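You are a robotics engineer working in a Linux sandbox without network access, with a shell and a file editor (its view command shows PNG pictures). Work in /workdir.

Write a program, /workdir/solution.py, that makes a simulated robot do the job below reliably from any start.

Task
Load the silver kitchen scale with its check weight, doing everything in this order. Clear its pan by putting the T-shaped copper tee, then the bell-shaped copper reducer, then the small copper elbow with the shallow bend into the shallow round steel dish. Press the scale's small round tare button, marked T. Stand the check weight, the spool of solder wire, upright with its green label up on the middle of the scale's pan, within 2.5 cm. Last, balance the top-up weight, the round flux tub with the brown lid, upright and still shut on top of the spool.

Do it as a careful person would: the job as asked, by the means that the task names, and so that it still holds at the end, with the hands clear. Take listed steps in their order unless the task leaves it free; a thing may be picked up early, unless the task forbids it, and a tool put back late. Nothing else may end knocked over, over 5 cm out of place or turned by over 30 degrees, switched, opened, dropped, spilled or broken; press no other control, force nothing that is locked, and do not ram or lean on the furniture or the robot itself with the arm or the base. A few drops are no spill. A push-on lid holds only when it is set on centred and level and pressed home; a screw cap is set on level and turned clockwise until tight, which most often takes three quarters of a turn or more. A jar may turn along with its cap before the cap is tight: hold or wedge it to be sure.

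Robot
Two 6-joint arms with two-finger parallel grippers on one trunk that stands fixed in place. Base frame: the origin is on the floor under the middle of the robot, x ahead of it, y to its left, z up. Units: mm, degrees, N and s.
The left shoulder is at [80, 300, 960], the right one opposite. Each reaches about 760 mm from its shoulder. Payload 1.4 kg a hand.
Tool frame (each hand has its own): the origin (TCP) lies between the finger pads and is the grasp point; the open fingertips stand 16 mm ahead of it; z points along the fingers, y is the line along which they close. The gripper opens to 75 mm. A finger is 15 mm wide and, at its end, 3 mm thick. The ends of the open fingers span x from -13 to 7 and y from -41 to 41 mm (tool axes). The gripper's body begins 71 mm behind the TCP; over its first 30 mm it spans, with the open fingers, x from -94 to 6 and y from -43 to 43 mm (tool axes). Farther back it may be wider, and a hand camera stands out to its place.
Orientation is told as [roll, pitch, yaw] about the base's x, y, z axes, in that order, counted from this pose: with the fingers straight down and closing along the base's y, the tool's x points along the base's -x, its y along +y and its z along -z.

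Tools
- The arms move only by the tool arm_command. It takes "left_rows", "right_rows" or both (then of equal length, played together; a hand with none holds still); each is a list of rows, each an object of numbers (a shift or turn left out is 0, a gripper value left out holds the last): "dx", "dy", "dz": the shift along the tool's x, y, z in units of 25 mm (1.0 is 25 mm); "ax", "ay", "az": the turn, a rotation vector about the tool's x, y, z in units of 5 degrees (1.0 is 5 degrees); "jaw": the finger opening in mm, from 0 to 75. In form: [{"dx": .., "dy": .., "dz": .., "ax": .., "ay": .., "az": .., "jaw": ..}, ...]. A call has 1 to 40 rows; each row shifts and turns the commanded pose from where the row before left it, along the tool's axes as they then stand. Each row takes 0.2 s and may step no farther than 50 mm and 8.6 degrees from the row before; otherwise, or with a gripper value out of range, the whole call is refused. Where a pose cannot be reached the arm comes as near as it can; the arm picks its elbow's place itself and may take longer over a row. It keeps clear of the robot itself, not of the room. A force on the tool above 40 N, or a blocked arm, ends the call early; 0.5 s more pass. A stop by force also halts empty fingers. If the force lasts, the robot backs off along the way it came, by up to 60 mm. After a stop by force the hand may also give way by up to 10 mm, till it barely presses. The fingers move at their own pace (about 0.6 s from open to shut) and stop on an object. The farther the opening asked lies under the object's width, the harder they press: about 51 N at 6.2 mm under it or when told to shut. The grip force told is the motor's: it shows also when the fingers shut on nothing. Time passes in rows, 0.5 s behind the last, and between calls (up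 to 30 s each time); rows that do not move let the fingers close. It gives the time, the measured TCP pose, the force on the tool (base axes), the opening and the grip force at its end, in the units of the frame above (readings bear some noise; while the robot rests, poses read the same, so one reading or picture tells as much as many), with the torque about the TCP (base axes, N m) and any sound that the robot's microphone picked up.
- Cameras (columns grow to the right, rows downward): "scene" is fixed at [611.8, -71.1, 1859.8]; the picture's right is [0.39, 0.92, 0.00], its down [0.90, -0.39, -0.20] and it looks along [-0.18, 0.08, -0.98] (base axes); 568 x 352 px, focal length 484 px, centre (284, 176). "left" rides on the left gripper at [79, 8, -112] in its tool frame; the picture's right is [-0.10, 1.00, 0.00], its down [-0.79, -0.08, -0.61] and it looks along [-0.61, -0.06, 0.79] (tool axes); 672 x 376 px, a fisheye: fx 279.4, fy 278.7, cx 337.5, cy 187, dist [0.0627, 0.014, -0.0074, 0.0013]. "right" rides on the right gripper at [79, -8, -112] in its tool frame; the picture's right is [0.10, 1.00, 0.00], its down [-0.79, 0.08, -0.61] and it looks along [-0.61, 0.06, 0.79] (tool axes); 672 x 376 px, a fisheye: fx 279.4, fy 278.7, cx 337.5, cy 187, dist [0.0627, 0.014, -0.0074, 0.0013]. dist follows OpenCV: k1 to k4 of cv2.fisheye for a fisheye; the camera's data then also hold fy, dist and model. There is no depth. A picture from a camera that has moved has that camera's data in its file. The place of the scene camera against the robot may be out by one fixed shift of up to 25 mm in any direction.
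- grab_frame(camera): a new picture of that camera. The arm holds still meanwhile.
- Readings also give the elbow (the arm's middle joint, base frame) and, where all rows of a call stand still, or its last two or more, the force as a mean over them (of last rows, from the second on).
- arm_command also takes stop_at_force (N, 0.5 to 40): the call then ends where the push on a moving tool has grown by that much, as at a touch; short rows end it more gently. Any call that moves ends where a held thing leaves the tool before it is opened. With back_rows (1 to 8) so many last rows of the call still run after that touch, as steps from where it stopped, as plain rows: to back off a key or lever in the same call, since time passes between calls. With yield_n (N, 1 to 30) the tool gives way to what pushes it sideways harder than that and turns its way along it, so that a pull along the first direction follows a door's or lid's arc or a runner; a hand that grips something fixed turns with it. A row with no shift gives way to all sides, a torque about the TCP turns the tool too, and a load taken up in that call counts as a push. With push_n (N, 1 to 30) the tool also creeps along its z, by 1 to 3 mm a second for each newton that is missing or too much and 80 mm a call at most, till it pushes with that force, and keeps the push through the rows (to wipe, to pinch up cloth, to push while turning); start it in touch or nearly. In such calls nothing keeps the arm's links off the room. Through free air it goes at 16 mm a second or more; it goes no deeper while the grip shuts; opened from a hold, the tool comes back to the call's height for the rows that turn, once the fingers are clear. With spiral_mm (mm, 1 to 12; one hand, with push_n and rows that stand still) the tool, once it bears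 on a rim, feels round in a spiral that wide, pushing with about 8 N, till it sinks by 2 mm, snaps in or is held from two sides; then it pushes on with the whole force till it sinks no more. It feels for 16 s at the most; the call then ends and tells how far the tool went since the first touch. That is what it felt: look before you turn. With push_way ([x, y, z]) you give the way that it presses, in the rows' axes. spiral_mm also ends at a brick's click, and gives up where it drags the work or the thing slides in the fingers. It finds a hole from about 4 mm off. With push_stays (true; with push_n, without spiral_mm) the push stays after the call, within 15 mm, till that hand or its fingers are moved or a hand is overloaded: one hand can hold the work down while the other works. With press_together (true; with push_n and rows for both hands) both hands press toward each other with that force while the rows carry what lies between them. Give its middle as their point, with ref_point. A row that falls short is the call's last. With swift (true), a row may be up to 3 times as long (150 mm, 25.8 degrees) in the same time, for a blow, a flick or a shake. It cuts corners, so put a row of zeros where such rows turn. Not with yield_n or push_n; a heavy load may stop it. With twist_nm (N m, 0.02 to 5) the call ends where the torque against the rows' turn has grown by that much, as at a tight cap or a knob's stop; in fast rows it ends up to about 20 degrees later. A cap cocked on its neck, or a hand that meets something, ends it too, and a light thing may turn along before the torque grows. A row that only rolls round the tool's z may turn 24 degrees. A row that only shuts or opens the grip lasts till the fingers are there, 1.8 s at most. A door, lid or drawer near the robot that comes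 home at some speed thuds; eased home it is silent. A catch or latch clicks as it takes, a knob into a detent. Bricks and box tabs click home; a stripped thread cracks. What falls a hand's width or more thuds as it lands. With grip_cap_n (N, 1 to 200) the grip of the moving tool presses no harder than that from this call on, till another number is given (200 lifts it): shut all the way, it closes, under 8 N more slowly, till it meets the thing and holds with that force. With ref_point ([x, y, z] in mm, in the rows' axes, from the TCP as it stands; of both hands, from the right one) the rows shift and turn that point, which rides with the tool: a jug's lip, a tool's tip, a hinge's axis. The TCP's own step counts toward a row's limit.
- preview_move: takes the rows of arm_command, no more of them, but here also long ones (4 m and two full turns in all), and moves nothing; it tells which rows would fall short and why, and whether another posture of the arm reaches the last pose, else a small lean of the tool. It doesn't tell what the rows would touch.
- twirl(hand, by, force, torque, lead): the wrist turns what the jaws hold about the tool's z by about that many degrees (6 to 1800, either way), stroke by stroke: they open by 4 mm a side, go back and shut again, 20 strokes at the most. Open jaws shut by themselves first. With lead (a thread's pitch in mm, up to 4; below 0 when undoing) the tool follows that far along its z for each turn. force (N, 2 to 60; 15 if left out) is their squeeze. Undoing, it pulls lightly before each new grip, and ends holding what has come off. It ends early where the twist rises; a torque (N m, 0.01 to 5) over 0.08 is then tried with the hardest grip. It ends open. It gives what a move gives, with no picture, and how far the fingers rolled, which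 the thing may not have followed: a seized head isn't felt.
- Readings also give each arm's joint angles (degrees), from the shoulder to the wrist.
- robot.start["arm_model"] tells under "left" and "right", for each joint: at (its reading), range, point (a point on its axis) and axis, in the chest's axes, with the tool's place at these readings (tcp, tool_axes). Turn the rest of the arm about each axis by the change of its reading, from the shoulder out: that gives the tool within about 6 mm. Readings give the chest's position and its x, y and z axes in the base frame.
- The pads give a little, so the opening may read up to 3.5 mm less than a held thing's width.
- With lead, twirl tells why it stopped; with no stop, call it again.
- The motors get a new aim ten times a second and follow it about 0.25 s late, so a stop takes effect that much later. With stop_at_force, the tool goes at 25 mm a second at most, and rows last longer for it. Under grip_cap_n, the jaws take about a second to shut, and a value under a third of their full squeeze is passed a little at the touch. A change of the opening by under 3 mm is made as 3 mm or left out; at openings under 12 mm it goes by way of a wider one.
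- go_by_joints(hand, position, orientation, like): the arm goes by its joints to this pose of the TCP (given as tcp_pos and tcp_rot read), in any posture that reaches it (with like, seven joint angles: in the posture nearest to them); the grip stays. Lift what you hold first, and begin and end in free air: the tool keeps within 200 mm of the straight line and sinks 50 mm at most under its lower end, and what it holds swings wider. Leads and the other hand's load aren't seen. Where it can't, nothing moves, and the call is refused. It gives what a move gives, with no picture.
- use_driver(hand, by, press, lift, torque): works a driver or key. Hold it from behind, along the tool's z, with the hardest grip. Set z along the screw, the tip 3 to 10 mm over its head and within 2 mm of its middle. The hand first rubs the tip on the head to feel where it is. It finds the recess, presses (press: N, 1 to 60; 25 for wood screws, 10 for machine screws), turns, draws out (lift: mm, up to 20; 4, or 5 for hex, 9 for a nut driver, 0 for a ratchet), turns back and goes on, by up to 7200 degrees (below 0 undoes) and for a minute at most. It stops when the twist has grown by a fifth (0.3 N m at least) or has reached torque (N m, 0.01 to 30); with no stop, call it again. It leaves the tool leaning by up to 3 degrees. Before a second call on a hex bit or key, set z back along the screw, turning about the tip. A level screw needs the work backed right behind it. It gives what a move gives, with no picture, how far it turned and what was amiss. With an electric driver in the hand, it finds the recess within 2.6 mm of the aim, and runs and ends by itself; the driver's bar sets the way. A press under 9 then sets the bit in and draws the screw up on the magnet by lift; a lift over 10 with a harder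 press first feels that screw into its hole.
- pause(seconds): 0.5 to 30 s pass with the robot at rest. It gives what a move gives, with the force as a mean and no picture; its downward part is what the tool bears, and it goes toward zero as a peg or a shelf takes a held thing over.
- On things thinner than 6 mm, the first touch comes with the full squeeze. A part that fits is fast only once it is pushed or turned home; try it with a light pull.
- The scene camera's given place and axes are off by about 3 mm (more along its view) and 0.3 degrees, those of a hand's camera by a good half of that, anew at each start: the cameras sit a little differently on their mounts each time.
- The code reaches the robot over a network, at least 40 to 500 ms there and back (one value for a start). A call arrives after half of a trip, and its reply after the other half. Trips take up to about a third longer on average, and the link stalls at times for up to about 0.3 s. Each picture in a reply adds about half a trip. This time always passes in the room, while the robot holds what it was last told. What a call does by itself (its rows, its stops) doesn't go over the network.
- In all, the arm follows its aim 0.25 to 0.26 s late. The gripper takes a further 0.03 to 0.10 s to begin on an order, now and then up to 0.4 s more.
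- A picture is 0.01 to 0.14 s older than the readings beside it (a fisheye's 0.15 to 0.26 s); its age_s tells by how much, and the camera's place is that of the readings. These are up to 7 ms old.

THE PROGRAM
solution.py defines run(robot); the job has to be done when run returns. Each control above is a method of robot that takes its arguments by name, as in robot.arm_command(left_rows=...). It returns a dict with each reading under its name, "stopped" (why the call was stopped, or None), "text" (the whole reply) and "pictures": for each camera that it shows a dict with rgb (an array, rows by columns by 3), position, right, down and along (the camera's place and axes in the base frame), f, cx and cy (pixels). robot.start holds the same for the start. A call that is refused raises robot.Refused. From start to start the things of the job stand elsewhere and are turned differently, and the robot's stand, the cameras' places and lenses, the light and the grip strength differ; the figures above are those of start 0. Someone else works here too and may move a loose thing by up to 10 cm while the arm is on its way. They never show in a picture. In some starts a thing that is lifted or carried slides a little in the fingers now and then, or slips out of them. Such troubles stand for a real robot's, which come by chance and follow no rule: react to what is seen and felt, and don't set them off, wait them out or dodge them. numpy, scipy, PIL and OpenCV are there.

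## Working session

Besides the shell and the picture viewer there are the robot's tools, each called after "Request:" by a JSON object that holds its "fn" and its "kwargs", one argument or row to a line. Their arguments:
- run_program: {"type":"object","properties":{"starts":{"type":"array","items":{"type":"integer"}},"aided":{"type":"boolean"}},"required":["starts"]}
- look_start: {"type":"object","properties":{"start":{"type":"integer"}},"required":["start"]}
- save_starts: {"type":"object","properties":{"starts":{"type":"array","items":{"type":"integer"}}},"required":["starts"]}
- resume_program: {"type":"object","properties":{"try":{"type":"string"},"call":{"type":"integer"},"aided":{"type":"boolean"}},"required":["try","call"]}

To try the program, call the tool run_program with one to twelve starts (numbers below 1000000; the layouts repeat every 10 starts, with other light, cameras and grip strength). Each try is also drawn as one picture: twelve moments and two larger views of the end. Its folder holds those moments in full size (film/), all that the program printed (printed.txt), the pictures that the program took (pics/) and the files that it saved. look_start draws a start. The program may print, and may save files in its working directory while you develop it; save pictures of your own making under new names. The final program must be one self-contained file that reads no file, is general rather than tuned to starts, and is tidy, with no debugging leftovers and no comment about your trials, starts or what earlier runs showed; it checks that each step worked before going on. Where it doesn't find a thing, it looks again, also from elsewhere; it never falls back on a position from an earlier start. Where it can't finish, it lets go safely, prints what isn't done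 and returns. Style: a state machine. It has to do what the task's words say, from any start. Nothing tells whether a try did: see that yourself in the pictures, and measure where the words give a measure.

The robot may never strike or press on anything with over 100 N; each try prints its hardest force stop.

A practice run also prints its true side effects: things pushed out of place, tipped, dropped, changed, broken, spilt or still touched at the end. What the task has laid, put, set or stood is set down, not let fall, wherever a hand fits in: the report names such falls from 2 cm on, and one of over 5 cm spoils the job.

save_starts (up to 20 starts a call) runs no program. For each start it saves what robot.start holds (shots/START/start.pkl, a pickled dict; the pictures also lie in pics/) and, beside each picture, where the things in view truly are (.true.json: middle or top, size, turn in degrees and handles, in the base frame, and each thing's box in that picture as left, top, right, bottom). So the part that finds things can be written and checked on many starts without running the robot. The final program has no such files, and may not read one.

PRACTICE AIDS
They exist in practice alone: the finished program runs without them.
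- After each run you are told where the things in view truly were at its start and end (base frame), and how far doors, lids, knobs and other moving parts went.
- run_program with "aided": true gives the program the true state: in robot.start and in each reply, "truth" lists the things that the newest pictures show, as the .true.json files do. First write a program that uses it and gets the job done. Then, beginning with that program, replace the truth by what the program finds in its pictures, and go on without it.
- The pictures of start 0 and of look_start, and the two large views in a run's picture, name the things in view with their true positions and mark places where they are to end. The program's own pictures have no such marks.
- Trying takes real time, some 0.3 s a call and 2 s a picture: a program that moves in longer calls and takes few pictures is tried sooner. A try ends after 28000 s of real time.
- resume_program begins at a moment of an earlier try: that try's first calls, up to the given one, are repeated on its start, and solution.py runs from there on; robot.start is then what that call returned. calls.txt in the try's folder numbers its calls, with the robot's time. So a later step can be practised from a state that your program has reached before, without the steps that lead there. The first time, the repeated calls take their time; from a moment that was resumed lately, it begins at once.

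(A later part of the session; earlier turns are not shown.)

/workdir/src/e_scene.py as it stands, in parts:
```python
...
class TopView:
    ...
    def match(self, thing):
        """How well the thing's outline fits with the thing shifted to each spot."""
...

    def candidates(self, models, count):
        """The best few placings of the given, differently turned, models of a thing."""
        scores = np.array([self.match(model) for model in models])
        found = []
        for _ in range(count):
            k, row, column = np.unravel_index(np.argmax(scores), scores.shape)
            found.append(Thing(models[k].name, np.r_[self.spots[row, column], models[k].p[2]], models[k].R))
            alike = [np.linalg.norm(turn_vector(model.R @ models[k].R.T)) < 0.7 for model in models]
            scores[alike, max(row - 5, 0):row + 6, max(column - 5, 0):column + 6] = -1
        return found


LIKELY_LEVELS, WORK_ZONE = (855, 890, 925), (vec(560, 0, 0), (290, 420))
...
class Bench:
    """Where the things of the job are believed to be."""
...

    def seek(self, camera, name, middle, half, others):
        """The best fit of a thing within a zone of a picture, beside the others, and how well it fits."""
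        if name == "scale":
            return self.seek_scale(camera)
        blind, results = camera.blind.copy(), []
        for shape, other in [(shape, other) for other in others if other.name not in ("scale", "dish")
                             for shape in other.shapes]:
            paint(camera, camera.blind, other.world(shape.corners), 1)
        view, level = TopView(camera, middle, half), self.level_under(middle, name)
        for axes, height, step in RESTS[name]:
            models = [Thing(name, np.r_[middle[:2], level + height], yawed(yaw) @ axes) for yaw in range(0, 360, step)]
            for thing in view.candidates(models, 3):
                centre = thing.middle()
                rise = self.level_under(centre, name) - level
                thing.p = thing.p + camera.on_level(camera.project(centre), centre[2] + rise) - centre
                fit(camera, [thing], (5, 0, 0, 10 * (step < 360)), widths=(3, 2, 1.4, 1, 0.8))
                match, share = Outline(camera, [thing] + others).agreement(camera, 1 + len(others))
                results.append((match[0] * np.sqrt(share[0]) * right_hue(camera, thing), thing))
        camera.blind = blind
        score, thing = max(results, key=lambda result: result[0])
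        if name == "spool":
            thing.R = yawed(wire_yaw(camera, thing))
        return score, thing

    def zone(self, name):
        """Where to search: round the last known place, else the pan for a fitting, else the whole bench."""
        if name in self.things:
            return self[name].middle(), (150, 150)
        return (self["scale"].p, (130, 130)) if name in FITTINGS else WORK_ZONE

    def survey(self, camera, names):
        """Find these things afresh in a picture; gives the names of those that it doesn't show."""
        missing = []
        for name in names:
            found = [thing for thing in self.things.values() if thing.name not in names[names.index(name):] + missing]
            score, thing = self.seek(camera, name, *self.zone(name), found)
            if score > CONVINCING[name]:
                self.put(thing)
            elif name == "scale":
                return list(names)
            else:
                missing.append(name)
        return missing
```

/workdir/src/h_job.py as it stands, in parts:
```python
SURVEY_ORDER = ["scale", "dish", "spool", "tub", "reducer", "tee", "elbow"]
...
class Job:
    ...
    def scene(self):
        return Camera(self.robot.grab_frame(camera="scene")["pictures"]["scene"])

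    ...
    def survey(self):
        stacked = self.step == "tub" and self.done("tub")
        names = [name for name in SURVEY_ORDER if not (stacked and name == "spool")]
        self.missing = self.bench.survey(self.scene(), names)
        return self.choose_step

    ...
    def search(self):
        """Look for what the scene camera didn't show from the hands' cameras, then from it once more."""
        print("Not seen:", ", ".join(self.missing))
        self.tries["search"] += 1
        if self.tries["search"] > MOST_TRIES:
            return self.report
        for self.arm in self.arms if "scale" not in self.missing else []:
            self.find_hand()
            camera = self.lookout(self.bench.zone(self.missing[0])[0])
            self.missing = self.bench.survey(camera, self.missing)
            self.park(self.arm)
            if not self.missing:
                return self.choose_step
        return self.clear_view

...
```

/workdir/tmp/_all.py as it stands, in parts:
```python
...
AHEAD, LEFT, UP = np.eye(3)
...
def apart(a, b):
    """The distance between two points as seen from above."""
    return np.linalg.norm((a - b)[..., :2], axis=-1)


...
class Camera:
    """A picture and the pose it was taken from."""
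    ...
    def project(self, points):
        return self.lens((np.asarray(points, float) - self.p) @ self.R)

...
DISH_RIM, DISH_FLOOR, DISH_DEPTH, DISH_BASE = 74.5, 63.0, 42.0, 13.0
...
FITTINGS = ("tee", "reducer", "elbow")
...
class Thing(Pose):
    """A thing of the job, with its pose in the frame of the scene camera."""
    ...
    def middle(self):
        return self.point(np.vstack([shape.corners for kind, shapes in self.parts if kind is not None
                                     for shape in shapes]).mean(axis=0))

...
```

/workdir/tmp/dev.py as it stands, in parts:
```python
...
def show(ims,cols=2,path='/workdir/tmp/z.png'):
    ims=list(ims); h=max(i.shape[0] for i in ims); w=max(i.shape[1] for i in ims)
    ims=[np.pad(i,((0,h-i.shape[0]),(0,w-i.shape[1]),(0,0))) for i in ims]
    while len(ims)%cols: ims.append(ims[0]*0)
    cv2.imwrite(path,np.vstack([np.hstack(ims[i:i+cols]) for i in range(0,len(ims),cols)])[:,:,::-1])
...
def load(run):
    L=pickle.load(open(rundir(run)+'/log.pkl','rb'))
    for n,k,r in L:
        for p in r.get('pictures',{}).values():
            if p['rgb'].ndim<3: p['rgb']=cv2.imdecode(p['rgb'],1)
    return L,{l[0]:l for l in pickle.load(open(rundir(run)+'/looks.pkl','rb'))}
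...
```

View /workdir/runs/022_start9/film.png

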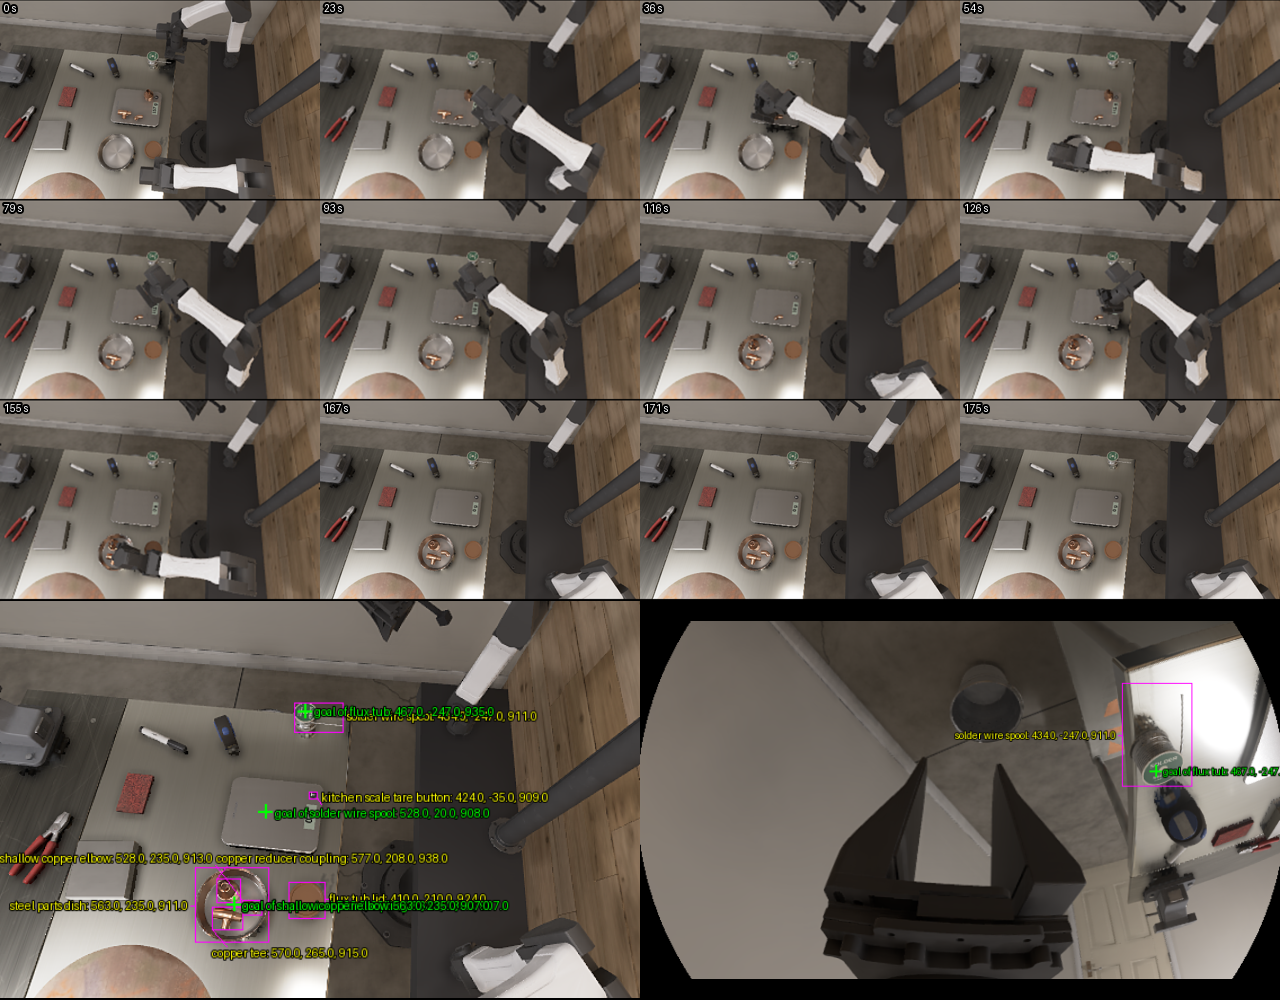

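```bash
cd /workdir && cat tmp/v.py tmp/crop.py tmp/dev.py tmp/t2.py; ls runs/022_start9/pics | tail -8
```

```text
# v.py RUN calls [cols] [raw]: overlay of looks
from dev import *
L,K=load(sys.argv[1]); ims=[]
for i in map(int,sys.argv[2].split(',')):
    c,th=looked(L,K,i)
    im=draw(c,th,1) if th and len(sys.argv)<5 else (c.rgb[::-1,::-1] if c.dist is not None else c.rgb).copy()
    cv2.putText(im,str(i),(5,20),0,0.6,(255,255,0),2); ims.append(im)
show(ims,int(sys.argv[3]) if len(sys.argv)>3 else 2)
# crop.py RUN calls name [cols]
from dev import *
L,K=load(sys.argv[1]); ims=[]
for i in map(int,sys.argv[2].split(',')):
    c,th=looked(L,K,i); t=[t for t in th if t.name==sys.argv[3]][0]; uv=c.project(t.corners()); m=(uv.min(0)+uv.max(0))/2; h=max(np.ptp(uv,axis=0))*0.7
    S=420/(2*h); M=np.array([[-S,0,210+S*m[0]],[0,-S,210+S*m[1]]]); im=cv2.warpAffine(c.rgb,M,(420,420),flags=cv2.INTER_CUBIC)
    o=Outline(c,th); e=o.evidence(c,1)[1].max(1)
    for p,k in zip(o.uv@M[:,:2].T+M[:,2],e): cv2.circle(im,np.int32(p.round()),1,(0,255,0) if k>.35 else (255,0,255),-1)
    cv2.putText(im,str(i),(5,20),0,0.6,(255,255,0),2); ims.append(im)
show(ims,int(sys.argv[4]) if len(sys.argv)>4 else 3)
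import sys,pickle,json,glob,time,os
src=''.join(open(f).read() for f in sorted(glob.glob('/workdir/src/[a-z]_*.py')))
open('/workdir/tmp/_all.py','w').write(src)
sys.path.insert(0,'/workdir/tmp')
import _all
from _all import *
np.set_printoptions(precision=1,suppress=True,linewidth=200)
def rpy2R(r): return Rotation.from_euler('xyz',r,degrees=True).as_matrix()@TOOL_DOWN
def start_of(i): return pickle.load(open(f'/workdir/shots/{i}/start.pkl','rb'))
def truth_things(i):
    T={t['name']:t for t in json.load(open(f'/workdir/shots/{i%10}/pics/000_scene.true.json'))['things']}
    c=lambda n:np.array(T[n].get('centre',T[n].get('top')))
    f=lambda n,d=(0,0):np.r_[c(n)[:2]+d,T[n]['foot_top_z'][0]]
    s=c('kitchen scale pan')-PAN_MIDDLE
    return [Thing('scale',s),Thing('dish',f('steel parts dish')),Thing('spool',f('solder wire spool',(33,0))),Thing('tub',s+[-100,190,0]),
      Thing('tee',s+[48,40,30]),Thing('elbow',s+[-15,49.3,26.8]),Thing('reducer',f('copper reducer coupling'))]
def draw(cam,things,S=2,flip=True):
    im=cv2.resize(cam.rgb,None,fx=S,fy=S,interpolation=cv2.INTER_CUBIC)
    o=Outline(cam,things)
    if len(o.owner):
      e=o.evidence(cam,1)[1].max(1)
      for uv,k in zip(o.uv,e):
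        x,y=np.int32(np.round((uv+.5)*S-.5)); im[y:y+2 if S>2 else y+1,x:x+2]=(0,255,0) if k>0.35 else (255,0,255)
    return im[::-1,::-1].copy() if flip and cam.dist is not None else im
def show(ims,cols=2,path='/workdir/tmp/z.png'):
    ims=list(ims); h=max(i.shape[0] for i in ims); w=max(i.shape[1] for i in ims)
    ims=[np.pad(i,((0,h-i.shape[0]),(0,w-i.shape[1]),(0,0))) for i in ims]
    while len(ims)%cols: ims.append(ims[0]*0)
    cv2.imwrite(path,np.vstack([np.hstack(ims[i:i+cols]) for i in range(0,len(ims),cols)])[:,:,::-1])
def frames(run):
    L=pickle.load(open(glob.glob(f'/workdir/runs/{run}*/log.pkl')[0],'rb')); last=None; out=[]
    for n,k,r in L:
        if 'left_tcp_pos' in r: last=r
        if n=='grab_frame': out.append((k['camera'],r['pictures'][k['camera']],last))
    return out,L
def rundir(run): return glob.glob(f'/workdir/runs/{run}*')[0] if not os.path.isdir(f'/workdir/runs/{run}') else f'/workdir/runs/{run}'
def load(run):
    L=pickle.load(open(rundir(run)+'/log.pkl','rb'))
    for n,k,r in L:
        for p in r.get('pictures',{}).values():
            if p['rgb'].ndim<3: p['rgb']=cv2.imdecode(p['rgb'],1)
    return L,{l[0]:l for l in pickle.load(open(rundir(run)+'/looks.pkl','rb'))}
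def reading(L,i):
    while 'left_tcp_pos' not in L[i][2]: i-=1
    return L[i][2]
def looked(L,K,i):
    side=L[i][1]['camera']; c=Camera(L[i][2]['pictures'][side])
    if i not in K: return c,[]
    r=reading(L,i); blind_spots(c,Pose(r[side+'_tcp_pos'],rpy2R(r[side+'_tcp_rot'])),r[side+'_width'])
    c.p,c.R=K[i][2:4]; return c,[Thing(*t) for t in K[i][4]]
from dev import *
ORDER=['scale','dish','spool','tub','reducer','tee','elbow']
def job(i):
    C=Camera(start_of(i)['pictures']['scene']); t0=time.time(); B=Bench(); sc=[]
    seek=B.seek
    def s2(*a):
        r=seek(*a); sc.append(int(r[0]*100)); return r
    B.seek=s2
    miss=B.survey(C,ORDER); T={t.name:t for t in truth_things(i)}; s=B['scale']
    print(i,s.p-T['scale'].p,round(heading(s.R[:,0]),1),*[t.name[:3]+str((s.own(t.p)-T['scale'].own(T[t.name].p))[:2].round().astype(int)) for t in B.but('scale')],[(round(heading(B[n].R[:,0])),round(B[n].R[2,2])) for n in ('tee','elbow','reducer') if n in B.things],sc,miss,round(time.time()-t0,1),flush=True)
if __name__=='__main__':
    import multiprocessing as mp
    cv2.setNumThreads(1)
    mp.Pool(2).map(job,range(20),1)
085_scene.json
085_scene.png
086_scene.json
086_scene.png
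087_scene.json
087_scene.png
088_scene.json
088_scene.png
```

```bash
cd /workdir/tmp && cat > dishes.py <<'E'
# dishes.py RUN...: crop of dish in the last scene picture
from dev import *
ims=[]
for run in sys.argv[1:]:
    L,K=load(run); i=max(i for i,(n,k,r) in enumerate(L) if n=='grab_frame' and k['camera']=='scene')
    c=Camera(L[i][2]['pictures']['scene']); d=[t for t in K[max(K)][4] if t[0]=='dish'][0]
    m=c.project(d[1]+UP*20); S=420/110; M=np.array([[S,0,210-S*m[0]],[0,S,210-S*m[1]]]); ims.append(cv2.warpAffine(c.rgb,M,(420,420),flags=cv2.INTER_CUBIC))
show(ims,4)
E
python3 dishes.py 022_start1 022_start2 022_start7 022_start9 014_start0 014_start3 014_start4 014_start5; cd ..; grep -h "seek elbow" runs/022_start{1,2,7}/dbg.txt runs/014*/dbg.txt | awk '{printf "%s %s%s | ", $3,$4,$5} END{print ""}'
```

```text
0.41 [486.3114.7 | 0.41 [484.6120.6 | 0.40 [487.114.8 | 0.42 [486.8114.8 | 0.38 [548.6248.4 | 0.38 [548.7248.5 | 0.37 [548.8248.6 | 0.37 [548.8248.5 | 0.56 [503.486.2 | 0.56 [503.486.2 | 0.56 [503.686.3 | 0.55 [503.486.3 | 0.40 [524.217.6 | 0.41 [523.8217.5 | 0.41 [523.6217.5 | 0.41 [523.5217.4 | 0.66 [435.230.9 | 0.66 [435.130.9 | 0.66 [435.231. | 0.56 [555.5187.6 | 0.55 [556.2187.4 | 0.55 [556.5187.4 | 0.53 [556.2187.5 | 0.68 [547.979.1 | 0.68 [547.979.1 | 0.67 [547.979.1 | 0.68 [624.1209.5 | 0.67 [624.2209.6 | 0.67 [624.1209.6 | 0.68 [624.2209.6 | 0.69 [624.2209.5 | 0.68 [626.207.4 | 0.54 [482.5121.7 | 0.54 [480.5127.4 | 0.52 [482.5121.5 | 0.47 [417.5108.4 | 0.14 [575.4255.8 | 0.44 [612.6275.9 | 0.44 [615.8284.6 | 0.38 [617.5284. | 0.38 [617.3284.1 | 0.69 [507.573.3 | 0.67 [507.573.2 | 0.66 [507.77.1 | 0.64 [542.5215.9 | 0.63 [542.6215.9 | 0.63 [542.6215.9 | 0.63 [542.6215.9 | 0.61 [555.5220.1 | 0.65 [569.2226.1 | 0.67 [582.7221.7 | 0.67 [582.6221.8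 | 0.63 [497.50.8 | 0.63 [497.50.8 | 0.62 [497.50.7 | 0.44 [613.6179.2 | 0.48 [615.4178.4 | 0.49 [616.1178.2 | 0.49 [615.7178.3 | 0.49 [615.7178.3 | 0.49 [615.4178.3 | 0.47 [615.178.6 | 0.48 [616.2178.2 | 
```

View /workdir/tmp/z.png

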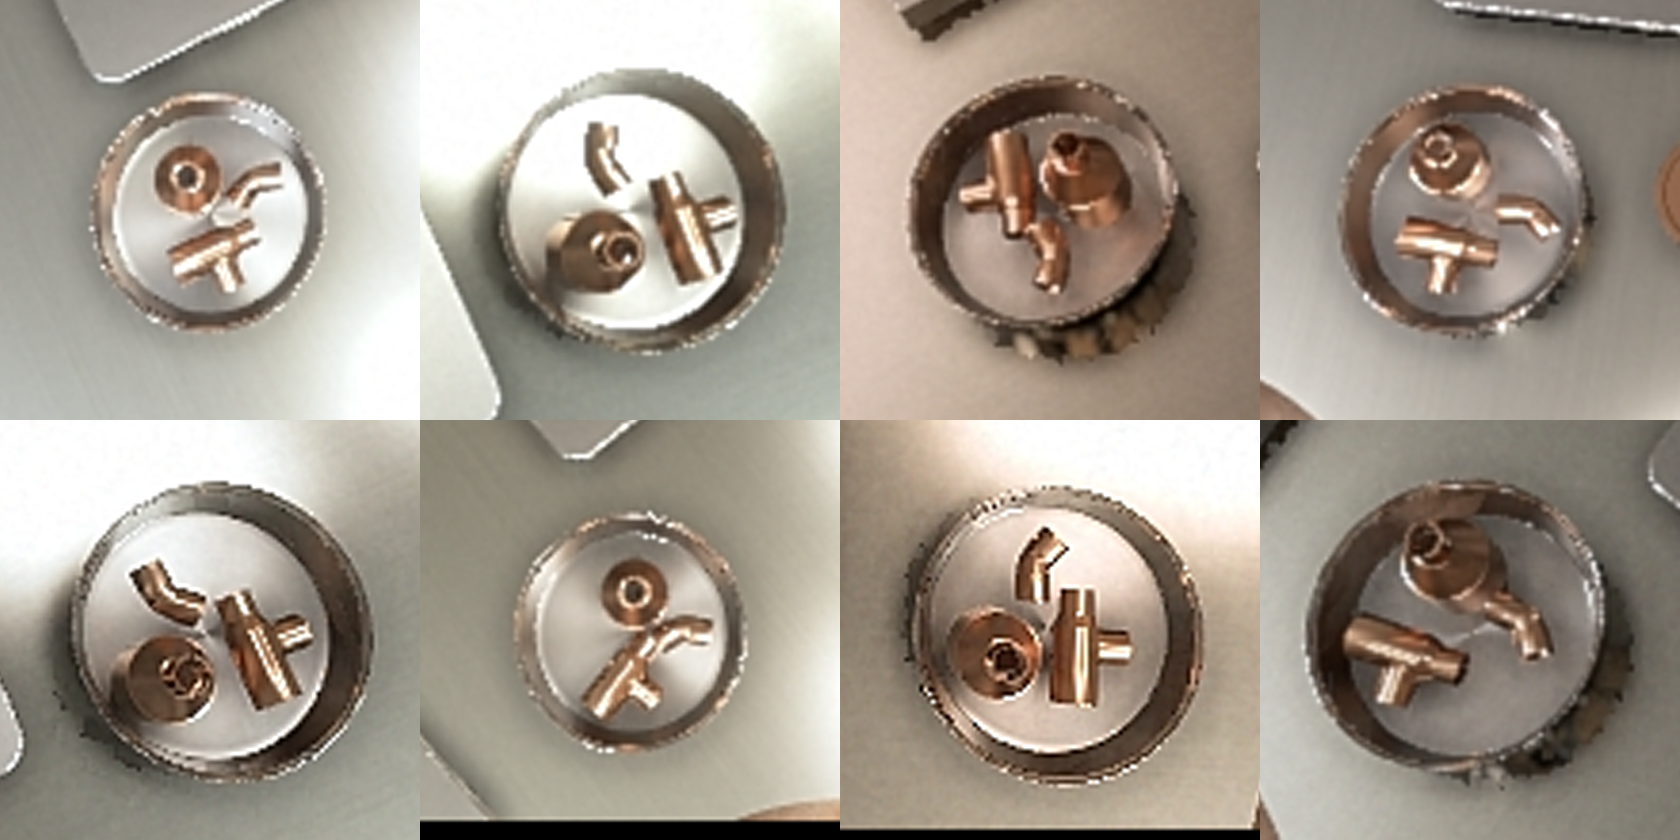

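```bash
cd /workdir && grep -n -B14 -A26 "left the tool" runs/022_start1/dbg.txt | cut -c1-220; grep -n -B6 -A22 "left the tool" runs/022_start2/dbg.txt | cut -c1-220
```

```text
51-    seek reducer 0.49 [528.4  47.5 901.5] 0 1
52-    look 28 s135 err [-10.4  -6.8  -3.9] [-1.5 -0.7  0.9] sca36/74 dis68/30 spo51/49 red56/51 elb37/71 tee34/18
53-    go 29 to [486.9  62.1 992.7] miss [-0.1  0.2 -0.2] 0.2 ln37 w63.1 F [0.  0.3 0.6]
54-    look 30 s131 err [-10.   -8.9  -4. ] [-1.6 -0.9  0.6] sca23/41 dis59/34 spo56/70 red55/63 elb33/49 tee22/40
55-    go 31 to [510.1  53.5 949.7] miss [-0.5 -0.8 -0.7] 0.2 ln37 w63.1 F [-1.1 -0.2  2. ]
56-    look 32 s119 err [-9.6 -8.9 -4.3] [-1.5 -0.9  0.7] sca35/48 dis56/28 spo46/69 red50/61 elb28/71 tee25/20
57-take reducer left call 32 t 97.6
58-    go 33 to [523.5  48.3 924.5] miss [1.3 0.7 0. ] 0.2 ln37 w63.1 F [-3.7  1.2 -1.1]
59-    look 34 s112 err [-9.5 -9.1 -5. ] [-1.4 -0.8  0.7] sca42/45 dis54/22 spo40/69 red53/60 elb26/67 tee51/10
60-    grip 35 (0, 30) 44.0 27.1
61-lift reducer left call 35 t 105.8
62-    go 36 to [527.8  47.2 949.8] miss [0.4 0.5 0.2] 0.1 ln38 w44.0 F [ 2.6 -1.  -0.7]
63-    look 37 s111 err [-9.5 -9.1 -5.1] [-1.4 -0.8  0.7] sca26/34 dis59/25 spo46/70 elb35/36 tee44/10 red70/43d4
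64-carry reducer left call 37 t 108.6
65:    ! 38 ['stopped in row 6 (left hand): the held thing left the tool; the commanded pose is now the measured one']
66-recover reducer left call 39 t 113.7
67-    grip 40 (63,) 63.4 0.1
68-    go 41 to [528.4 111.1 996.6] miss [0.9 0.8 1.6] 0.2 ln38 w63.4 F [ 1.2  0.5 -1.8]
69-clear_view reducer left call 41 t 118.3
70-    go 42 to [ 276.4  425.3 1049.9] miss [-0.4 -1.6 -0.5] 0.1 ln15 w37.4 F [-2.4 -2.2 -3.6]
71-survey reducer None call 42 t 124.2
72-    seek scale 0.54 [501.1  64.  883.5] 0 1
73-    seek dish 0.52 [583.1 254.1 883.5] 0 1
74-    seek spool 0.49 [ 514.8 -152.5  883.5] 0 1
75-    seek tub 0.35 [402.8 256.5 883.5] 0 1
76-    seek reducer 0.56 [540.4 108.2 901.5] 0 1
77-    seek tee 0.38 [591.6 277.3 908.5] -3 1
78-    seek elbow 0.40 [487.  114.8 910.3] 1 1
79-approach reducer None call 43 t 124.2
80-    go 44 to [500.  124.4 992.7] miss [0.5 0.3 0.3] 0.1 ln37 w63.4 F [-5.   2.2 -1.8]
81-    look 45 s182 err [-9.1 -6.  -3.5] [-1.3 -0.9  0.9] sca37/63 dis61/58 spo51/68 elb48/69 tee34/51 red55/63d2
82-    go 46 to [521.6 116.7 949.7] miss [-0.6  0.2  0.8] 0.3 ln37 w63.4 F [-0.5 -0.6  0.9]
83-    look 47 s149 err [-8.7 -6.1 -4. ] [-1.4 -0.9  0.8] sca39/60 dis63/41 spo44/68 elb41/68 tee28/48 red49/59
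84-take reducer left call 47 t 143.4
85-    go 48 to [534.9 111.3 924.5] miss [ 1.5  0.3 -0.3] 0.3 ln37 w63.4 F [-5.8  0.9 -0.9]
86-    look 49 s126 err [-8.7 -6.3 -4.2] [-1.3 -0.9  0.8] sca37/40 dis66/34 spo37/69 elb42/69 tee32/40 red52/54
87-    grip 50 (0, 30) 44.4 25.9
88-lift reducer left call 50 t 151.7
89-    go 51 to [536.4 111.4 948.3] miss [-0.5  0.8 -3.5] 0.4 ln37 w44.4 F [ 2.5 -1.2 -0.6]
90-    look 52 s145 err [-9.1 -7.1 -4.8] [-1.4 -0.9  0.7] sca38/41 dis68/37 spo43/69 elb53/68 tee27/46 red67/40
91-carry reducer left call 52 t 154.6
18-    look 9 s178 err [10.1 22.7 -5.3] [ 3.3  3.4 -0.9] sca23/24 dis56/50 spo51/69 red58/56 tee66/51 elb55/69
19-take tee left call 9 t 31.8
20-    go 10 to [558.   83.1 932.6] miss [-0.5  0.2 -1. ] 0.3 ln40 w58.1 F [-5.   2.5 -1.4]
21-    look 11 s102 err [ 9.9 22.4 -5.6] [ 3.2  3.4 -0.9] sca30/18 dis53/43 red50/40 tee60/47 elb47/71
22-    grip 12 (0, 30) 38.9 26.1
23-lift tee left call 12 t 41.2
24:    ! 13 ['stopped in row 6 (left hand): the held thing left the tool; the commanded pose is now the measured one']
25-recover tee left call 14 t 44.0
26-    grip 15 (58,) 58.4 0.0
27-    go 16 to [ 535.3   80.4 1005.7] miss [ 0.9 -1.5  1.4] 0.4 ln41 w58.4 F [ 2.9 -1.5 -0.2]
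28-clear_view tee left call 16 t 48.5
29-    go 17 to [ 276.4  425.1 1050. ] miss [-0.5 -0.3 -1.8] 0.4 ln15 w37.3 F [-0.5 -0.3  0. ]
30-survey tee None call 17 t 54.7
31-    seek scale 0.50 [518.4  35.9 895.7] 0 1
32-    seek dish 0.68 [553.1 221.3 895.7] 0 1
33-    seek spool 0.57 [ 561.2 -192.3  895.7] 0 1
34-    seek tub 0.51 [419.6 225.1 895.7] 0 1
35-    seek reducer 0.67 [475.8  13.  913.7] 0 1
36-    seek tee 0.42 [567.6  78.9 925.7] 0 1
37-    seek elbow 0.56 [503.4  86.2 922.5] 0 1
38-approach tee None call 18 t 54.7
39-    go 19 to [ 523.7   85.8 1003.2] miss [ 0.3 -1.6  1. ] 0.4 ln34 w58.4 F [-6.3  4.1 -2.9]
40-    look 20 s210 err [10.9 24.4 -3.6] [ 3.2  3.5 -0.9] sca18/30 dis56/67 spo61/71 red65/50 elb59/51 tee71/54
41-    go 21 to [546.4  84.4 958.9] miss [0.5 0.  0.3] 0.3 ln34 w58.4 F [ 0.4 -1.   1.9]
42-    look 22 s180 err [ 9.6 22.5 -3.8] [ 3.1  3.6 -1.1] sca27/26 dis60/54 spo53/48 red60/51 elb65/69 tee68/51
43-take tee left call 22 t 74.2
44-    go 23 to [559.6  85.2 933. ] miss [-0.   0.3 -0.6] 0.1 ln34 w58.4 F [-1.7  0.2  1. ]
45-    look 24 s111 err [ 9.1 22.2 -3.8] [ 3.1  3.6 -1.1] sca30/20 dis54/47 red52/30 elb49/69 tee68/51
46-    grip 25 (0, 30) 38.6 27.6
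```

```bash
cd /workdir && for s in 1 2 7; do echo == $s; awk '/^approach spool/{f=1} f' runs/022_start$s/dbg.txt | grep -v "seek" | cut -c1-170 | sed 's/err \[[^]]*\] \[[^]]*\]//' ; done | head -150
```

```text
== 1
approach spool None call 95 t 254.3
    go 96 to [ 467.2 -153.2  972.8] miss [ 0.9 -1.9 -1.3] 0.5 ln43 w75.0 F [-2.8 -2.2 -1.1]
    look 97 s134  sca60/62 dis33/23 spo56/72d2 tee13/16 red57/39 elb0/10
    go 98 to [ 493.3 -152.   932.5] miss [0.2 0.1 0.5] 0.3 ln43 w75.0 F [-1.1 -0.1  2. ]
    look 99 s102  sca71/36 dis27/19 spo45/70 tee12/11 red62/35
take spool right call 99 t 264.9
    go 100 to [ 509.5 -152.2  909. ] miss [ 0.  -0.7 -0.4] 0.3 ln43 w75.0 F [-4.4 -1.1 -1.2]
    look 101 s95  sca68/25 dis31/14 spo48/69 red63/34
    grip 102 (0, 200) 55.9 54.0
lift spool right call 102 t 271.6
    go 103 to [ 509.4 -151.7  942.7] miss [ 0.5  0.6 -0.6] 0.2 ln43 w55.9 F [ 0.2  0.9 -2.8]
    look 104 s69  sca61/22 dis22/15 tee10/13 red62/39 spo40/51
carry spool right call 104 t 274.6
    go 105 to [515.9  60.8 940.6] miss [ 0.2 -1.5  1. ] 0.2 ln42 w55.9 F [-6.9 -6.  -5.7]
    look 106 s86  sca40/50 dis64/14 tub45/77 tee9/14 spo40/51
set_down spool right call 106 t 279.8
    go 107 to [516.5  60.7 924.1] miss [ 0.8 -0.3  4.2] 0.4 ln43 w55.9 F [ 6.   3.4 -2.5]
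    look 108 s81  sca35/55 dis87/13 tub38/77 tee1/7 spo41/51
    go 109 to [517.3  60.3 924.4] miss [-0.2 -1.6  0.5] 0.4 ln42 w55.9 F [3.2 3.5 2.7]
let_go spool right call 109 t 285.4
    grip 110 (63.9,) 63.8 0.1
    go 111 to [495.6  42.2 964.5] miss [ 1.2 -0.3 -0.1] 0.0 ln42 w63.8 F [4.6 2.6 0.8]
    look 112 s129  sca39/50 dis33/27 tub49/75 tee30/10 red17/12 elb1/24 spo64/72
clear_view spool right call 112 t 290.7
    go 113 to [ 276.4 -424.7 1049.9] miss [-1.2  1.9  0.1] 0.4 ln15 w37.8 F [-1.8  1.7 -3. ]
survey spool None call 113 t 299.0
approach tub None call 114 t 299.0
    go 115 to [341.5 263.6 973.8] miss [1.1 0.7 1.6] 0.3 ln43 w75.0 F [2.7 1.5 1.6]
    look 116 s151  sca42/88 dis58/22 tub49/73 tee18/28 red69/43 elb0/14 spo42/60
    go 117 to [369.4 260.3 933.5] miss [ 0.1 -0.3 -0.3] 0.3 ln43 w75.0 F [0.4 0.2 2.8]
    look 118 s136  sca43/78 dis70/20 tub46/74 tee2/18 red68/38 spo47/43
take tub left call 118 t 307.8
    go 119 to [390.9 257.1 910. ] miss [-1.   0.9 -1.6] 0.6 ln42 w75.0 F [-3.4  0.  -0.3]
    look 120 s108  sca40/68 dis54/20 tub51/63d2 tee11/6 red63/34 spo44/25
    grip 121 (0, 200) 73.7 51.7
lift tub left call 121 t 315.2
    go 122 to [390.1 257.8 931.9] miss [1.6 0.4 2.7] 0.4 ln43 w73.7 F [-0.2  0.2  1.3]
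    look 123 s95  sca39/74 dis32/17 tee11/6 red46/35 spo37/51 tub42/66d3
carry tub left call 123 t 318.1
    go 124 to [502.9  75.7 984.5] miss [-0.1  0.8 -1.5] 0.3 ln51 w73.7 F [-3.6  2.2 -2.4]
    look 125 s140  sca45/33 dis73/18 tee12/5 red58/50 spo51/59d2 tub57/64d2
set_down tub left call 125 t 323.6
    go 126 to [504.   77.  968.2] miss [ 1.5 -1.   2.6] 0.5 ln51 w73.7 F [ 0.2 -0.5  1.1]
    look 127 s131  sca41/36 dis73/17 red58/46 spo56/42 tub66/62d6
    go 128 to [505.2  74.7 968. ] miss [-0.6  0.3  1.4] 0.1 ln51 w73.7 F [-1.3 -0.3  2.4]
let_go tub left call 128 t 329.5
    grip 129 (75.0,) 75.0 0.0
    go 130 to [490.5  82.4 956. ] miss [1.2 0.2 0.3] 0.2 ln51 w75.0 F [ 3.6 -1.8  0.7]
    look 131 s133  sca33/63 dis79/15 tee13/8 red63/42 elb11/11 spo58/44 tub51/77d2
    go 132 to [463.4  97.  991.4] miss [0.8 0.1 1.5] 0.2 ln51 w75.0 F [ 3.2 -2.3  0.7]
    look 133 s143  sca42/52 dis72/25 tee27/30 red57/48 elb15/29 spo57/43 tub41/77
clear_view tub left call 133 t 337.0
    go 134 to [ 276.4  425.3 1049.9] miss [-0.7 -0.1 -0.1] 0.5 ln15 w38.1 F [-2.7 -1.3 -2.6]
survey tub None call 134 t 343.7
report None None call 135 t 343.7
== 2
approach spool None call 85 t 229.7
    go 86 to [ 365.2  -76.3 1040.7] miss [ 1.  -1.2 -2.5] 0.6 ln20 w38.0 F [-2.9 -3.1 -2.8]
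    look 87 s162  sca49/89 dis53/17 spo64/65 tub57/73 red12/11
    go 88 to [ 517.9 -195.4  989.9] miss [ 1.  -0.7 -2.6] 0.3 ln37 w74.9 F [0.2 1.4 1.4]
    look 89 s108  sca60/36 dis18/14 spo57/73 tee17/10 red51/41 elb0/14
    go 90 to [ 541.8 -194.9  946.9] miss [ 0.2  0.9 -2.4] 0.5 ln37 w74.9 F [-0.6  1.   2.1]
    look 91 s66  sca45/25 dis22/11 spo48/74 red35/11
take spool right call 91 t 243.6
    go 92 to [ 555.7 -193.9  921.7] miss [-1.3  1.5 -1. ] 0.3 ln37 w74.9 F [-2.   0.2  1.1]
    look 93 s67  sca40/23 dis18/11 spo55/71 red39/6
    grip 94 (0, 200) 55.4 55.0
lift spool right call 94 t 249.7
    go 95 to [ 553.9 -193.2  953.8] miss [ 0.4  0.8 -4.4] 0.4 ln36 w55.4 F [ 3.  -0.3 -3.2]
    look 96 s37  sca37/24 dis20/12 red17/8 spo42/52d4
carry spool right call 96 t 252.6
    go 97 to [531.5  32.2 951.3] miss [-0.5 -0.6  3.5] 0.4 ln33 w55.4 F [-7.1 -5.  -7. ]
    look 98 s103  sca38/40 dis48/19 tub55/76 tee16/15 red60/11 elb4/35 spo51/50d4
set_down spool right call 98 t 257.7
    go 99 to [530.5  33.2 935.4] miss [2.1 1.8 4.2] 0.8 ln36 w55.4 F [ 8.2  5.2 -2.2]
    look 100 s105  sca36/45 dis48/19 tub54/77 tee24/15 red50/8 elb20/25 spo50/50
    go 101 to [532.7  34.4 935.9] miss [ 0.2 -0.7  2. ] 0.4 ln37 w55.4 F [-0.3  0.1 -0.3]
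let_go spool right call 101 t 262.9
    grip 102 (63.4,) 63.7 0.0
    go 103 to [513.6  19.3 979.7] miss [ 0.1 -1.3 -1. ] 0.2 ln37 w63.7 F [4.9 3.4 0.3]
    look 104 s148  sca41/48 dis44/27 tub56/75 tee34/18 red41/13 elb19/38 spo59/74
clear_view spool right call 104 t 267.5
    go 105 to [ 276.4 -424.9 1050. ] miss [-2.2 -0.4  1.2] 0.7 ln15 w37.6 F [-1.9  1.6 -2.8]
survey spool None call 105 t 275.5
approach tub None call 106 t 275.5
    go 107 to [359.1 237.8 986. ] miss [1.6 1.1 1.6] 0.4 ln43 w74.9 F [0.2 0.7 2.2]
    look 108 s184  sca47/86 dis55/23 tub57/73 tee36/34 red73/46 elb12/29 spo53/49
    go 109 to [387.  232.1 945.8] miss [ 0.6 -0.2  0.8] 0.4 ln43 w74.9 F [ 0.2 -1.2  2.2]
    look 110 s142  sca45/82 dis78/17 tub50/72 tee6/20 red73/42 elb1/7 spo61/21
take tub left call 110 t 284.1
    go 111 to [407.6 228.  922.2] miss [-1.9 -0.7 -1.7] 0.4 ln43 w74.9 F [-4.1  0.3 -0.7]
    look 112 s107  sca39/68 dis78/18 tub49/63d3 tee4/6 red65/37 spo51/14
    grip 113 (0, 200) 73.9 52.7
lift tub left call 113 t 290.9
    go 114 to [406.1 227.2 943.6] miss [ 3.3 -1.7  3.5] 1.0 ln44 w73.9 F [ 0.2 -1.   0.8]
    look 115 s122  sca43/72 red59/24 spo54/39 tub62/69d2
carry tub left call 115 t 293.6
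    go 116 to [520.1  48.2 995.6] miss [ 0.7 -1.3  0.8] 0.3 ln50 w73.9 F [-3.6  3.  -2.9]
    look 117 s150  sca50/32 dis81/15 red72/37 spo51/64 tub61/69d2
set_down tub left call 117 t 299.0
    go 118 to [519.1  48.5 979.3] miss [ 0.7 -0.3  0.8] 0.1 ln49 w73.9 F [ 0.   0.7 -0.1]
    look 119 s137  sca43/43 dis79/15 red72/36 spo54/33 tub69/68
    go 120 to [520.2  48.2 978.1] miss [0.8 0.4 1.4] 0.2 ln50 w73.9 F [-2.7  1.5  1.6]
let_go tub left call 120 t 304.0
    grip 121 (75.0,) 74.9 0.1
    go 122 to [505.6  56.  965.5] miss [ 0.5 -0.6  0.5] 0.1 ln50 w74.9 F [ 4.2 -2.   1.2]
    look 123 s153  sca40/72 dis72/14 tee19/5 red64/45 spo64/42 tub52/82
    go 124 to [ 480.    69.5 1001.6] miss [ 1.2 -0.7  1.4] 0.2 ln50 w74.9 F [ 4.3 -1.4  0. ]
    look 125 s175  sca48/57 dis63/22 tee18/20 red64/58 elb44/24 spo55/33 tub72/76
clear_view tub left call 125 t 311.1
    go 126 to [ 276.4  425.1 1050. ] miss [-0.8 -1.6 -1.7] 0.1 ln15 w38.0 F [-1.4 -0.8 -2. ]
survey tub None call 126 t 317.9
report None None call 127 t 317.9
== 7
approach spool None call 78 t 216.4
    go 79 to [ 448.3 -254.4  998.4] miss [ 0.3  0.5 -1.3] 0.2 ln31 w74.9 F [-4.  -1.4 -2. ]
    look 80 s148  sca59/50 dis36/30 spo66/74 tee16/11 red56/42 elb26/28
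    go 81 to [ 468.  -251.8  953. ] miss [1.1 0.3 1.3] 0.3 ln31 w74.9 F [ 0.5 -0.7  1.7]
    look 82 s118  sca55/26 dis43/29 spo55/74 tee5/8 red66/38 elb33/8
take spool right call 82 t 226.0
    go 83 to [ 479.8 -250.5  926.4] miss [0.5 0.7 1.4] 0.3 ln31 w74.9 F [-0.2 -0.7  2.1]
    look 84 s112  sca55/24 dis41/22 spo56/74 tee13/7 red65/37
    grip 85 (0, 200) 55.7 53.6
lift spool right call 85 t 233.2
    go 86 to [ 480.1 -250.   961.7] miss [ 0.9  0.6 -1. ] 0.1 ln31 w55.7 F [ 0.7  0.2 -3.5]
    look 87 s95  sca56/26 dis40/30 tee8/8 red63/40 elb15/19 spo50/56d3
carry spool right call 87 t 236.3
    go 88 to [464.8 -21.9 960.5] miss [-2.7  0.8  0.6] 0.2 ln29 w55.7 F [-6.2 -3.9 -7. ]
    look 89 s109  sca32/39 dis40/13 tub59/74 red35/18 spo60/55d2
set_down spool right call 90 t 241.9
    go 91 to [465.5 -22.  943.9] miss [7.  3.5 3.5] 1.6 ln32 w55.7 F [6.7 5.7 1.5]
    look 92 s96  sca28/38 dis38/16 tub54/67 red30/8 spo59/54
    go 94 to [472.3 -18.1 944.4] miss [-0.9  1.1  1.9] 0.2 ln32 w55.7 F [4.4 2.9 5.4]
let_go spool right call 94 t 251.6
    grip 95 (63.7,) 63.7 0.1
    go 96 to [453.  -29.8 986.1] miss [-0.5 -0.7 -1.2] 0.3 ln31 w63.7 F [ 0.9 -0.4 -1.6]
    look 97 s150  sca45/42 dis49/20 tub63/75 red49/25 spo56/76
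clear_view spool right call 97 t 256.2
    go 98 to [ 276.3 -425.1 1050. ] miss [-0.   2.6  0.1] 0.2 ln15 w37.8 F [-2.3  0.6 -2.2]
survey spool None call 98 t 263.5
approach tub None call 99 t 263.5
    go 100 to [316.6 118.4 990.3] miss [ 0.   0.2 -1.6] 0.2 ln43 w74.9 F [-2.5 -4.  -1.6]
    look 101 s102  sca5/9 dis58/30 tub47/74d2 tee34/17 red62/43 elb16/28 spo47/30
    go 102 to [332.8 143.3 950.1] miss [ 0.4 -0.4 -0.5] 0.2 ln43 w74.9 F [-1.2 -1.6 -0.3]
    look 103 s63  sca30/11 dis38/19 tub41/74 tee18/15 red70/38
take tub right call 103 t 277.1
    go 104 to [344.4 161.2 926.6] miss [-0.4 -1.5 -0.6] 0.3 ln43 w74.9 F [-2.5 -5.1 -1. ]
    look 105 s49  sca48/13 dis50/17 tub24/62d3 tee12/8 red71/34
    grip 106 (0, 200) 72.6 53.2
```

```bash
cd /workdir && python3 - <<'E'
import re
p='src/e_scene.py'; s=open(p).read()
s=s.replace('''    def candidates(self, models, count):
        """The best few placings of the given, differently turned, models of a thing."""
        scores = np.array([self.match(model) for model in models])
''','''    def candidates(self, models, count, odds=1.0):
        """The best few placings of the given, differently turned, models of a thing."""
        scores = np.array([self.match(model) * odds for model in models])
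''')
s=s.replace('''    def seek(self, camera, name, middle, half, others):
''','''    def odds(self, name, spots):
        """How likely a thing is at these spots: more where it was, and not in the dish's wall, which mirrors copper."""
        odds = np.ones(spots.shape[:-1])
        if name in self.things:
            odds += 0.3 * np.exp(-(apart(spots[..., :2], self[name].p[:2]) / 15) ** 2)
        if name != "dish" and "dish" in self.things:
            out = apart(spots[..., :2], self["dish"].p[:2])
            odds *= (out < DISH_FLOOR - 6) | (out > DISH_RIM + 6)
        return odds

    def seek(self, camera, name, middle, half, others):
''')
s=s.replace("for thing in view.candidates(models, 3):","for thing in view.candidates(models, 3, self.odds(name, view.spots)):")
s=s.replace('''        score, thing = max(results, key=lambda result: result[0])
        if name == "spool":''','''        score, thing = max(results, key=lambda result: result[0] * self.odds(name, result[1].p))
        if name == "spool":''')
s=s.replace('''    def zone(self, name):
        """Where to search: round the last known place, else the pan for a fitting, else the whole bench."""
        if name in self.things:
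            return self[name].middle(), (150, 150)
        return (self["scale"].p, (130, 130)) if name in FITTINGS else WORK_ZONE
''','''    def zone(self, name, widen=0):
        """Where to search: round the last known place, else the pan for a fitting, else the whole bench."""
        if name in self.things:
            return self[name].middle(), (150 + widen,) * 2
        return (self["scale"].p, (130 + widen,) * 2) if name in FITTINGS else WORK_ZONE
''')
s=s.replace("def survey(self, camera, names):","def survey(self, camera, names, widen):").replace("*self.zone(name), found)","*self.zone(name, widen), found)")
open(p,'w').write(s)
p='src/h_job.py'; s=open(p).read()
s=s.replace("self.bench.survey(self.scene(), names)",'self.bench.survey(self.scene(), names, 30 * self.tries["search"])')
s=s.replace("self.bench.survey(camera, self.missing)",'self.bench.survey(camera, self.missing, 30 * self.tries["search"])')
open(p,'w').write(s)
E
sed -i 's/B.survey(C,ORDER)/B.survey(C,ORDER,0)/' tmp/t2.py
cat > tmp/t3.py <<'E'
# replay scene surveys of runs with the bench of the previous look; report jumps and weak scores
from dev import *
def job(run):
    L,K=load(run); out=run
    for i,(n,k,r) in enumerate(L):
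        prev=[j for j in K if j<i]
        if n!='grab_frame' or k['camera']!='scene' or not prev or L[i-1][0]=='grab_frame': continue
        B=Bench()
        for t in K[max(prev)][4]: B.things[t[0]]=Thing(*t)
        old={n:t.middle() for n,t in B.things.items()}; sc={}; seek=B.seek
        def s2(*a):
            r=seek(*a); sc[a[1]]=r[0]; return r
        B.seek=s2
        stacked=apart(old['tub'],old['spool'])<20
        miss=B.survey(Camera(r['pictures']['scene']),[n for n in SURVEY_ORDER if not(stacked and n=='spool')],0)
        out+=f'\n  {i} '+' '.join(f'{n[:3]}{s*100:.0f}'+(f'(d{apart(old[n],B[n].middle()):.0f})' if apart(old[n],B[n].middle())>5 else '') for n,s in sc.items())+(str(miss) if miss else '')
    print(out,flush=True)
if __name__=='__main__':
    import multiprocessing as mp
    cv2.setNumThreads(1); mp.Pool(2).map(job,sys.argv[1:],1)
E
cd tmp; time python3 t3.py 022_start9 022_start1 022_start2 022_start7 014_start3 014_start5
```

```text
022_start9
  24 sca62 dis53 spo47 tub53 red57 tee50 elb50
  43 sca58 dis56 spo47 tub53 red59 tee51 elb49
  64 sca58 dis56 spo47 tub53 red59 tee51 elb44
022_start1
  24 sca60 dis52 spo50 tub35 red47 tee37 elb41
  43 sca54 dis52 spo49 tub35 red55(d62) tee38 elb39
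  64 sca54 dis56 spo50 tub36 red71 tee39 elb42
  83 sca54 dis57 spo49 tub35 red72 tee39 elb38
  95 sca54 dis57 spo49 tub35 red72 tee39 elb38
  114 sca54 dis58 spo46 tub35 red72 tee39 elb38
  135 sca55 dis58 tub45 red72 tee39 elb37
022_start2
  18 sca50 dis68 spo58 tub51 red67 tee43 elb56
  37 sca50 dis68 spo58 tub50 red66 tee41 elb56
  56 sca51 dis65 spo58 tub51 red57 tee42 elb55
  75 sca51 dis66 spo58 tub51 red59 tee42 elb40
  85 sca51 dis66 spo58 tub51 red59 tee42 elb41
  106 sca50 dis66 spo52 tub51 red59 tee42 elb41
  127 sca50 dis66 tub53 red58 tee41 elb41
022_start7
  26 sca65 dis64 spo56 tub54 red63 tee47 elb66
  45 sca62 dis61 spo57 tub54 red67 tee51 elb66
  66 sca62 dis60 spo56 tub54 red66 tee49 elb55
  78 sca62 dis60 spo56 tub54 red66 tee49 elb55
  99 sca62 dis60 spo54 tub54 red67 tee49 elb55
  118 sca62 dis61 tub50 red66 tee49 elb53
014_start3
  24 sca61 dis50 spo48 tub57 red46 tee36 elb53
  43 sca59 dis50 spo47 tub57 red74 tee36 elb52
  68 sca59 dis50 spo47 tub57 red75 tee34(d5) elb38(d6)
  78 sca59 dis50 spo48 tub57 red75 tee35 elb42
  97 sca59 dis50 spo47(d10) tub57 red74 tee35 elb43
  116 sca59 dis50 tub45 red74 tee35 elb37
014_start5
  24 sca65 dis64 spo55 tub54 red60 tee50 elb63
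  43 sca66 dis65 spo54 tub54 red58 tee50 elb62
  64 sca66 dis64 spo56 tub54 red58 tee50 elb46(d14)
  75 sca66 dis64 spo55 tub54 red58 tee49 elb48
  92 sca66 dis64 spo58 tub54 red57 tee48 elb49
  109 sca66 dis64 spo56 tub54 red58 tee49 elb49
  126 sca65 dis64 spo56 tub54 red57 tee48 elb49
  143 sca67 dis64 spo57 tub54 red57 tee50 elb49
  162 sca65 dis64 spo55 tub54 red57 tee48 elb47
  181 sca66 dis64 tub49 red57 tee49 elb48
real	0m34.459s
user	0m57.846s
sys	0m0.267s
```

Request:
{"fn": "save_starts", "kwargs": {
  "starts": [100,101,102,103,104,105,106,107,108,109,110,111,112,113,114,115,116,117,118,119]
}}

```text
shots/100: start.pkl, pics/000_scene.true.json, pics/000_right.true.json, pics/000_left.true.json
shots/101: start.pkl, pics/000_scene.true.json, pics/000_right.true.json, pics/000_left.true.json
shots/102: start.pkl, pics/000_scene.true.json, pics/000_right.true.json, pics/000_left.true.json
shots/103: start.pkl, pics/000_scene.true.json, pics/000_right.true.json, pics/000_left.true.json
shots/104: start.pkl, pics/000_scene.true.json, pics/000_right.true.json, pics/000_left.true.json
shots/105: start.pkl, pics/000_scene.true.json, pics/000_right.true.json, pics/000_left.true.json
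shots/106: start.pkl, pics/000_scene.true.json, pics/000_right.true.json, pics/000_left.true.json
shots/107: start.pkl, pics/000_scene.true.json, pics/000_right.true.json, pics/000_left.true.json
shots/108: start.pkl, pics/000_scene.true.json, pics/000_right.true.json, pics/000_left.true.json
shots/109: start.pkl, pics/000_scene.true.json, pics/000_right.true.json, pics/000_left.true.json
shots/110: start.pkl, pics/000_scene.true.json, pics/000_right.true.json, pics/000_left.true.json
shots/111: start.pkl, pics/000_scene.true.json, pics/000_right.true.json, pics/000_left.true.json
shots/112: start.pkl, pics/000_scene.true.json, pics/000_right.true.json, pics/000_left.true.json
shots/113: start.pkl, pics/000_scene.true.json, pics/000_right.true.json, pics/000_left.true.json
shots/114: start.pkl, pics/000_scene.true.json, pics/000_right.true.json, pics/000_left.true.json
shots/115: start.pkl, pics/000_scene.true.json, pics/000_right.true.json, pics/000_left.true.json
shots/116: start.pkl, pics/000_scene.true.json, pics/000_right.true.json, pics/000_left.true.json
shots/117: start.pkl, pics/000_scene.true.json, pics/000_right.true.json, pics/000_left.true.json
shots/118: start.pkl, pics/000_scene.true.json, pics/000_right.true.json, pics/000_left.true.json
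shots/119: start.pkl, pics/000_scene.true.json, pics/000_right.true.json, pics/000_left.true.json
```

Request:
{"fn": "save_starts", "kwargs": {
  "starts": [120,121,122,123,124,125,126,127,128,129,130,131,132,133,134,135,136,137,138,139]
}}

```text
shots/120: start.pkl, pics/000_scene.true.json, pics/000_right.true.json, pics/000_left.true.json
shots/121: start.pkl, pics/000_scene.true.json, pics/000_right.true.json, pics/000_left.true.json
shots/122: start.pkl, pics/000_scene.true.json, pics/000_right.true.json, pics/000_left.true.json
shots/123: start.pkl, pics/000_scene.true.json, pics/000_right.true.json, pics/000_left.true.json
shots/124: start.pkl, pics/000_scene.true.json, pics/000_right.true.json, pics/000_left.true.json
shots/125: start.pkl, pics/000_scene.true.json, pics/000_right.true.json, pics/000_left.true.json
shots/126: start.pkl, pics/000_scene.true.json, pics/000_right.true.json, pics/000_left.true.json
shots/127: start.pkl, pics/000_scene.true.json, pics/000_right.true.json, pics/000_left.true.json
shots/128: start.pkl, pics/000_scene.true.json, pics/000_right.true.json, pics/000_left.true.json
shots/129: start.pkl, pics/000_scene.true.json, pics/000_right.true.json, pics/000_left.true.json
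shots/130: start.pkl, pics/000_scene.true.json, pics/000_right.true.json, pics/000_left.true.json
shots/131: start.pkl, pics/000_scene.true.json, pics/000_right.true.json, pics/000_left.true.json
shots/132: start.pkl, pics/000_scene.true.json, pics/000_right.true.json, pics/000_left.true.json
shots/133: start.pkl, pics/000_scene.true.json, pics/000_right.true.json, pics/000_left.true.json
shots/134: start.pkl, pics/000_scene.true.json, pics/000_right.true.json, pics/000_left.true.json
shots/135: start.pkl, pics/000_scene.true.json, pics/000_right.true.json, pics/000_left.true.json
shots/136: start.pkl, pics/000_scene.true.json, pics/000_right.true.json, pics/000_left.true.json
shots/137: start.pkl, pics/000_scene.true.json, pics/000_right.true.json, pics/000_left.true.json
shots/138: start.pkl, pics/000_scene.true.json, pics/000_right.true.json, pics/000_left.true.json
shots/139: start.pkl, pics/000_scene.true.json, pics/000_right.true.json, pics/000_left.true.json
```

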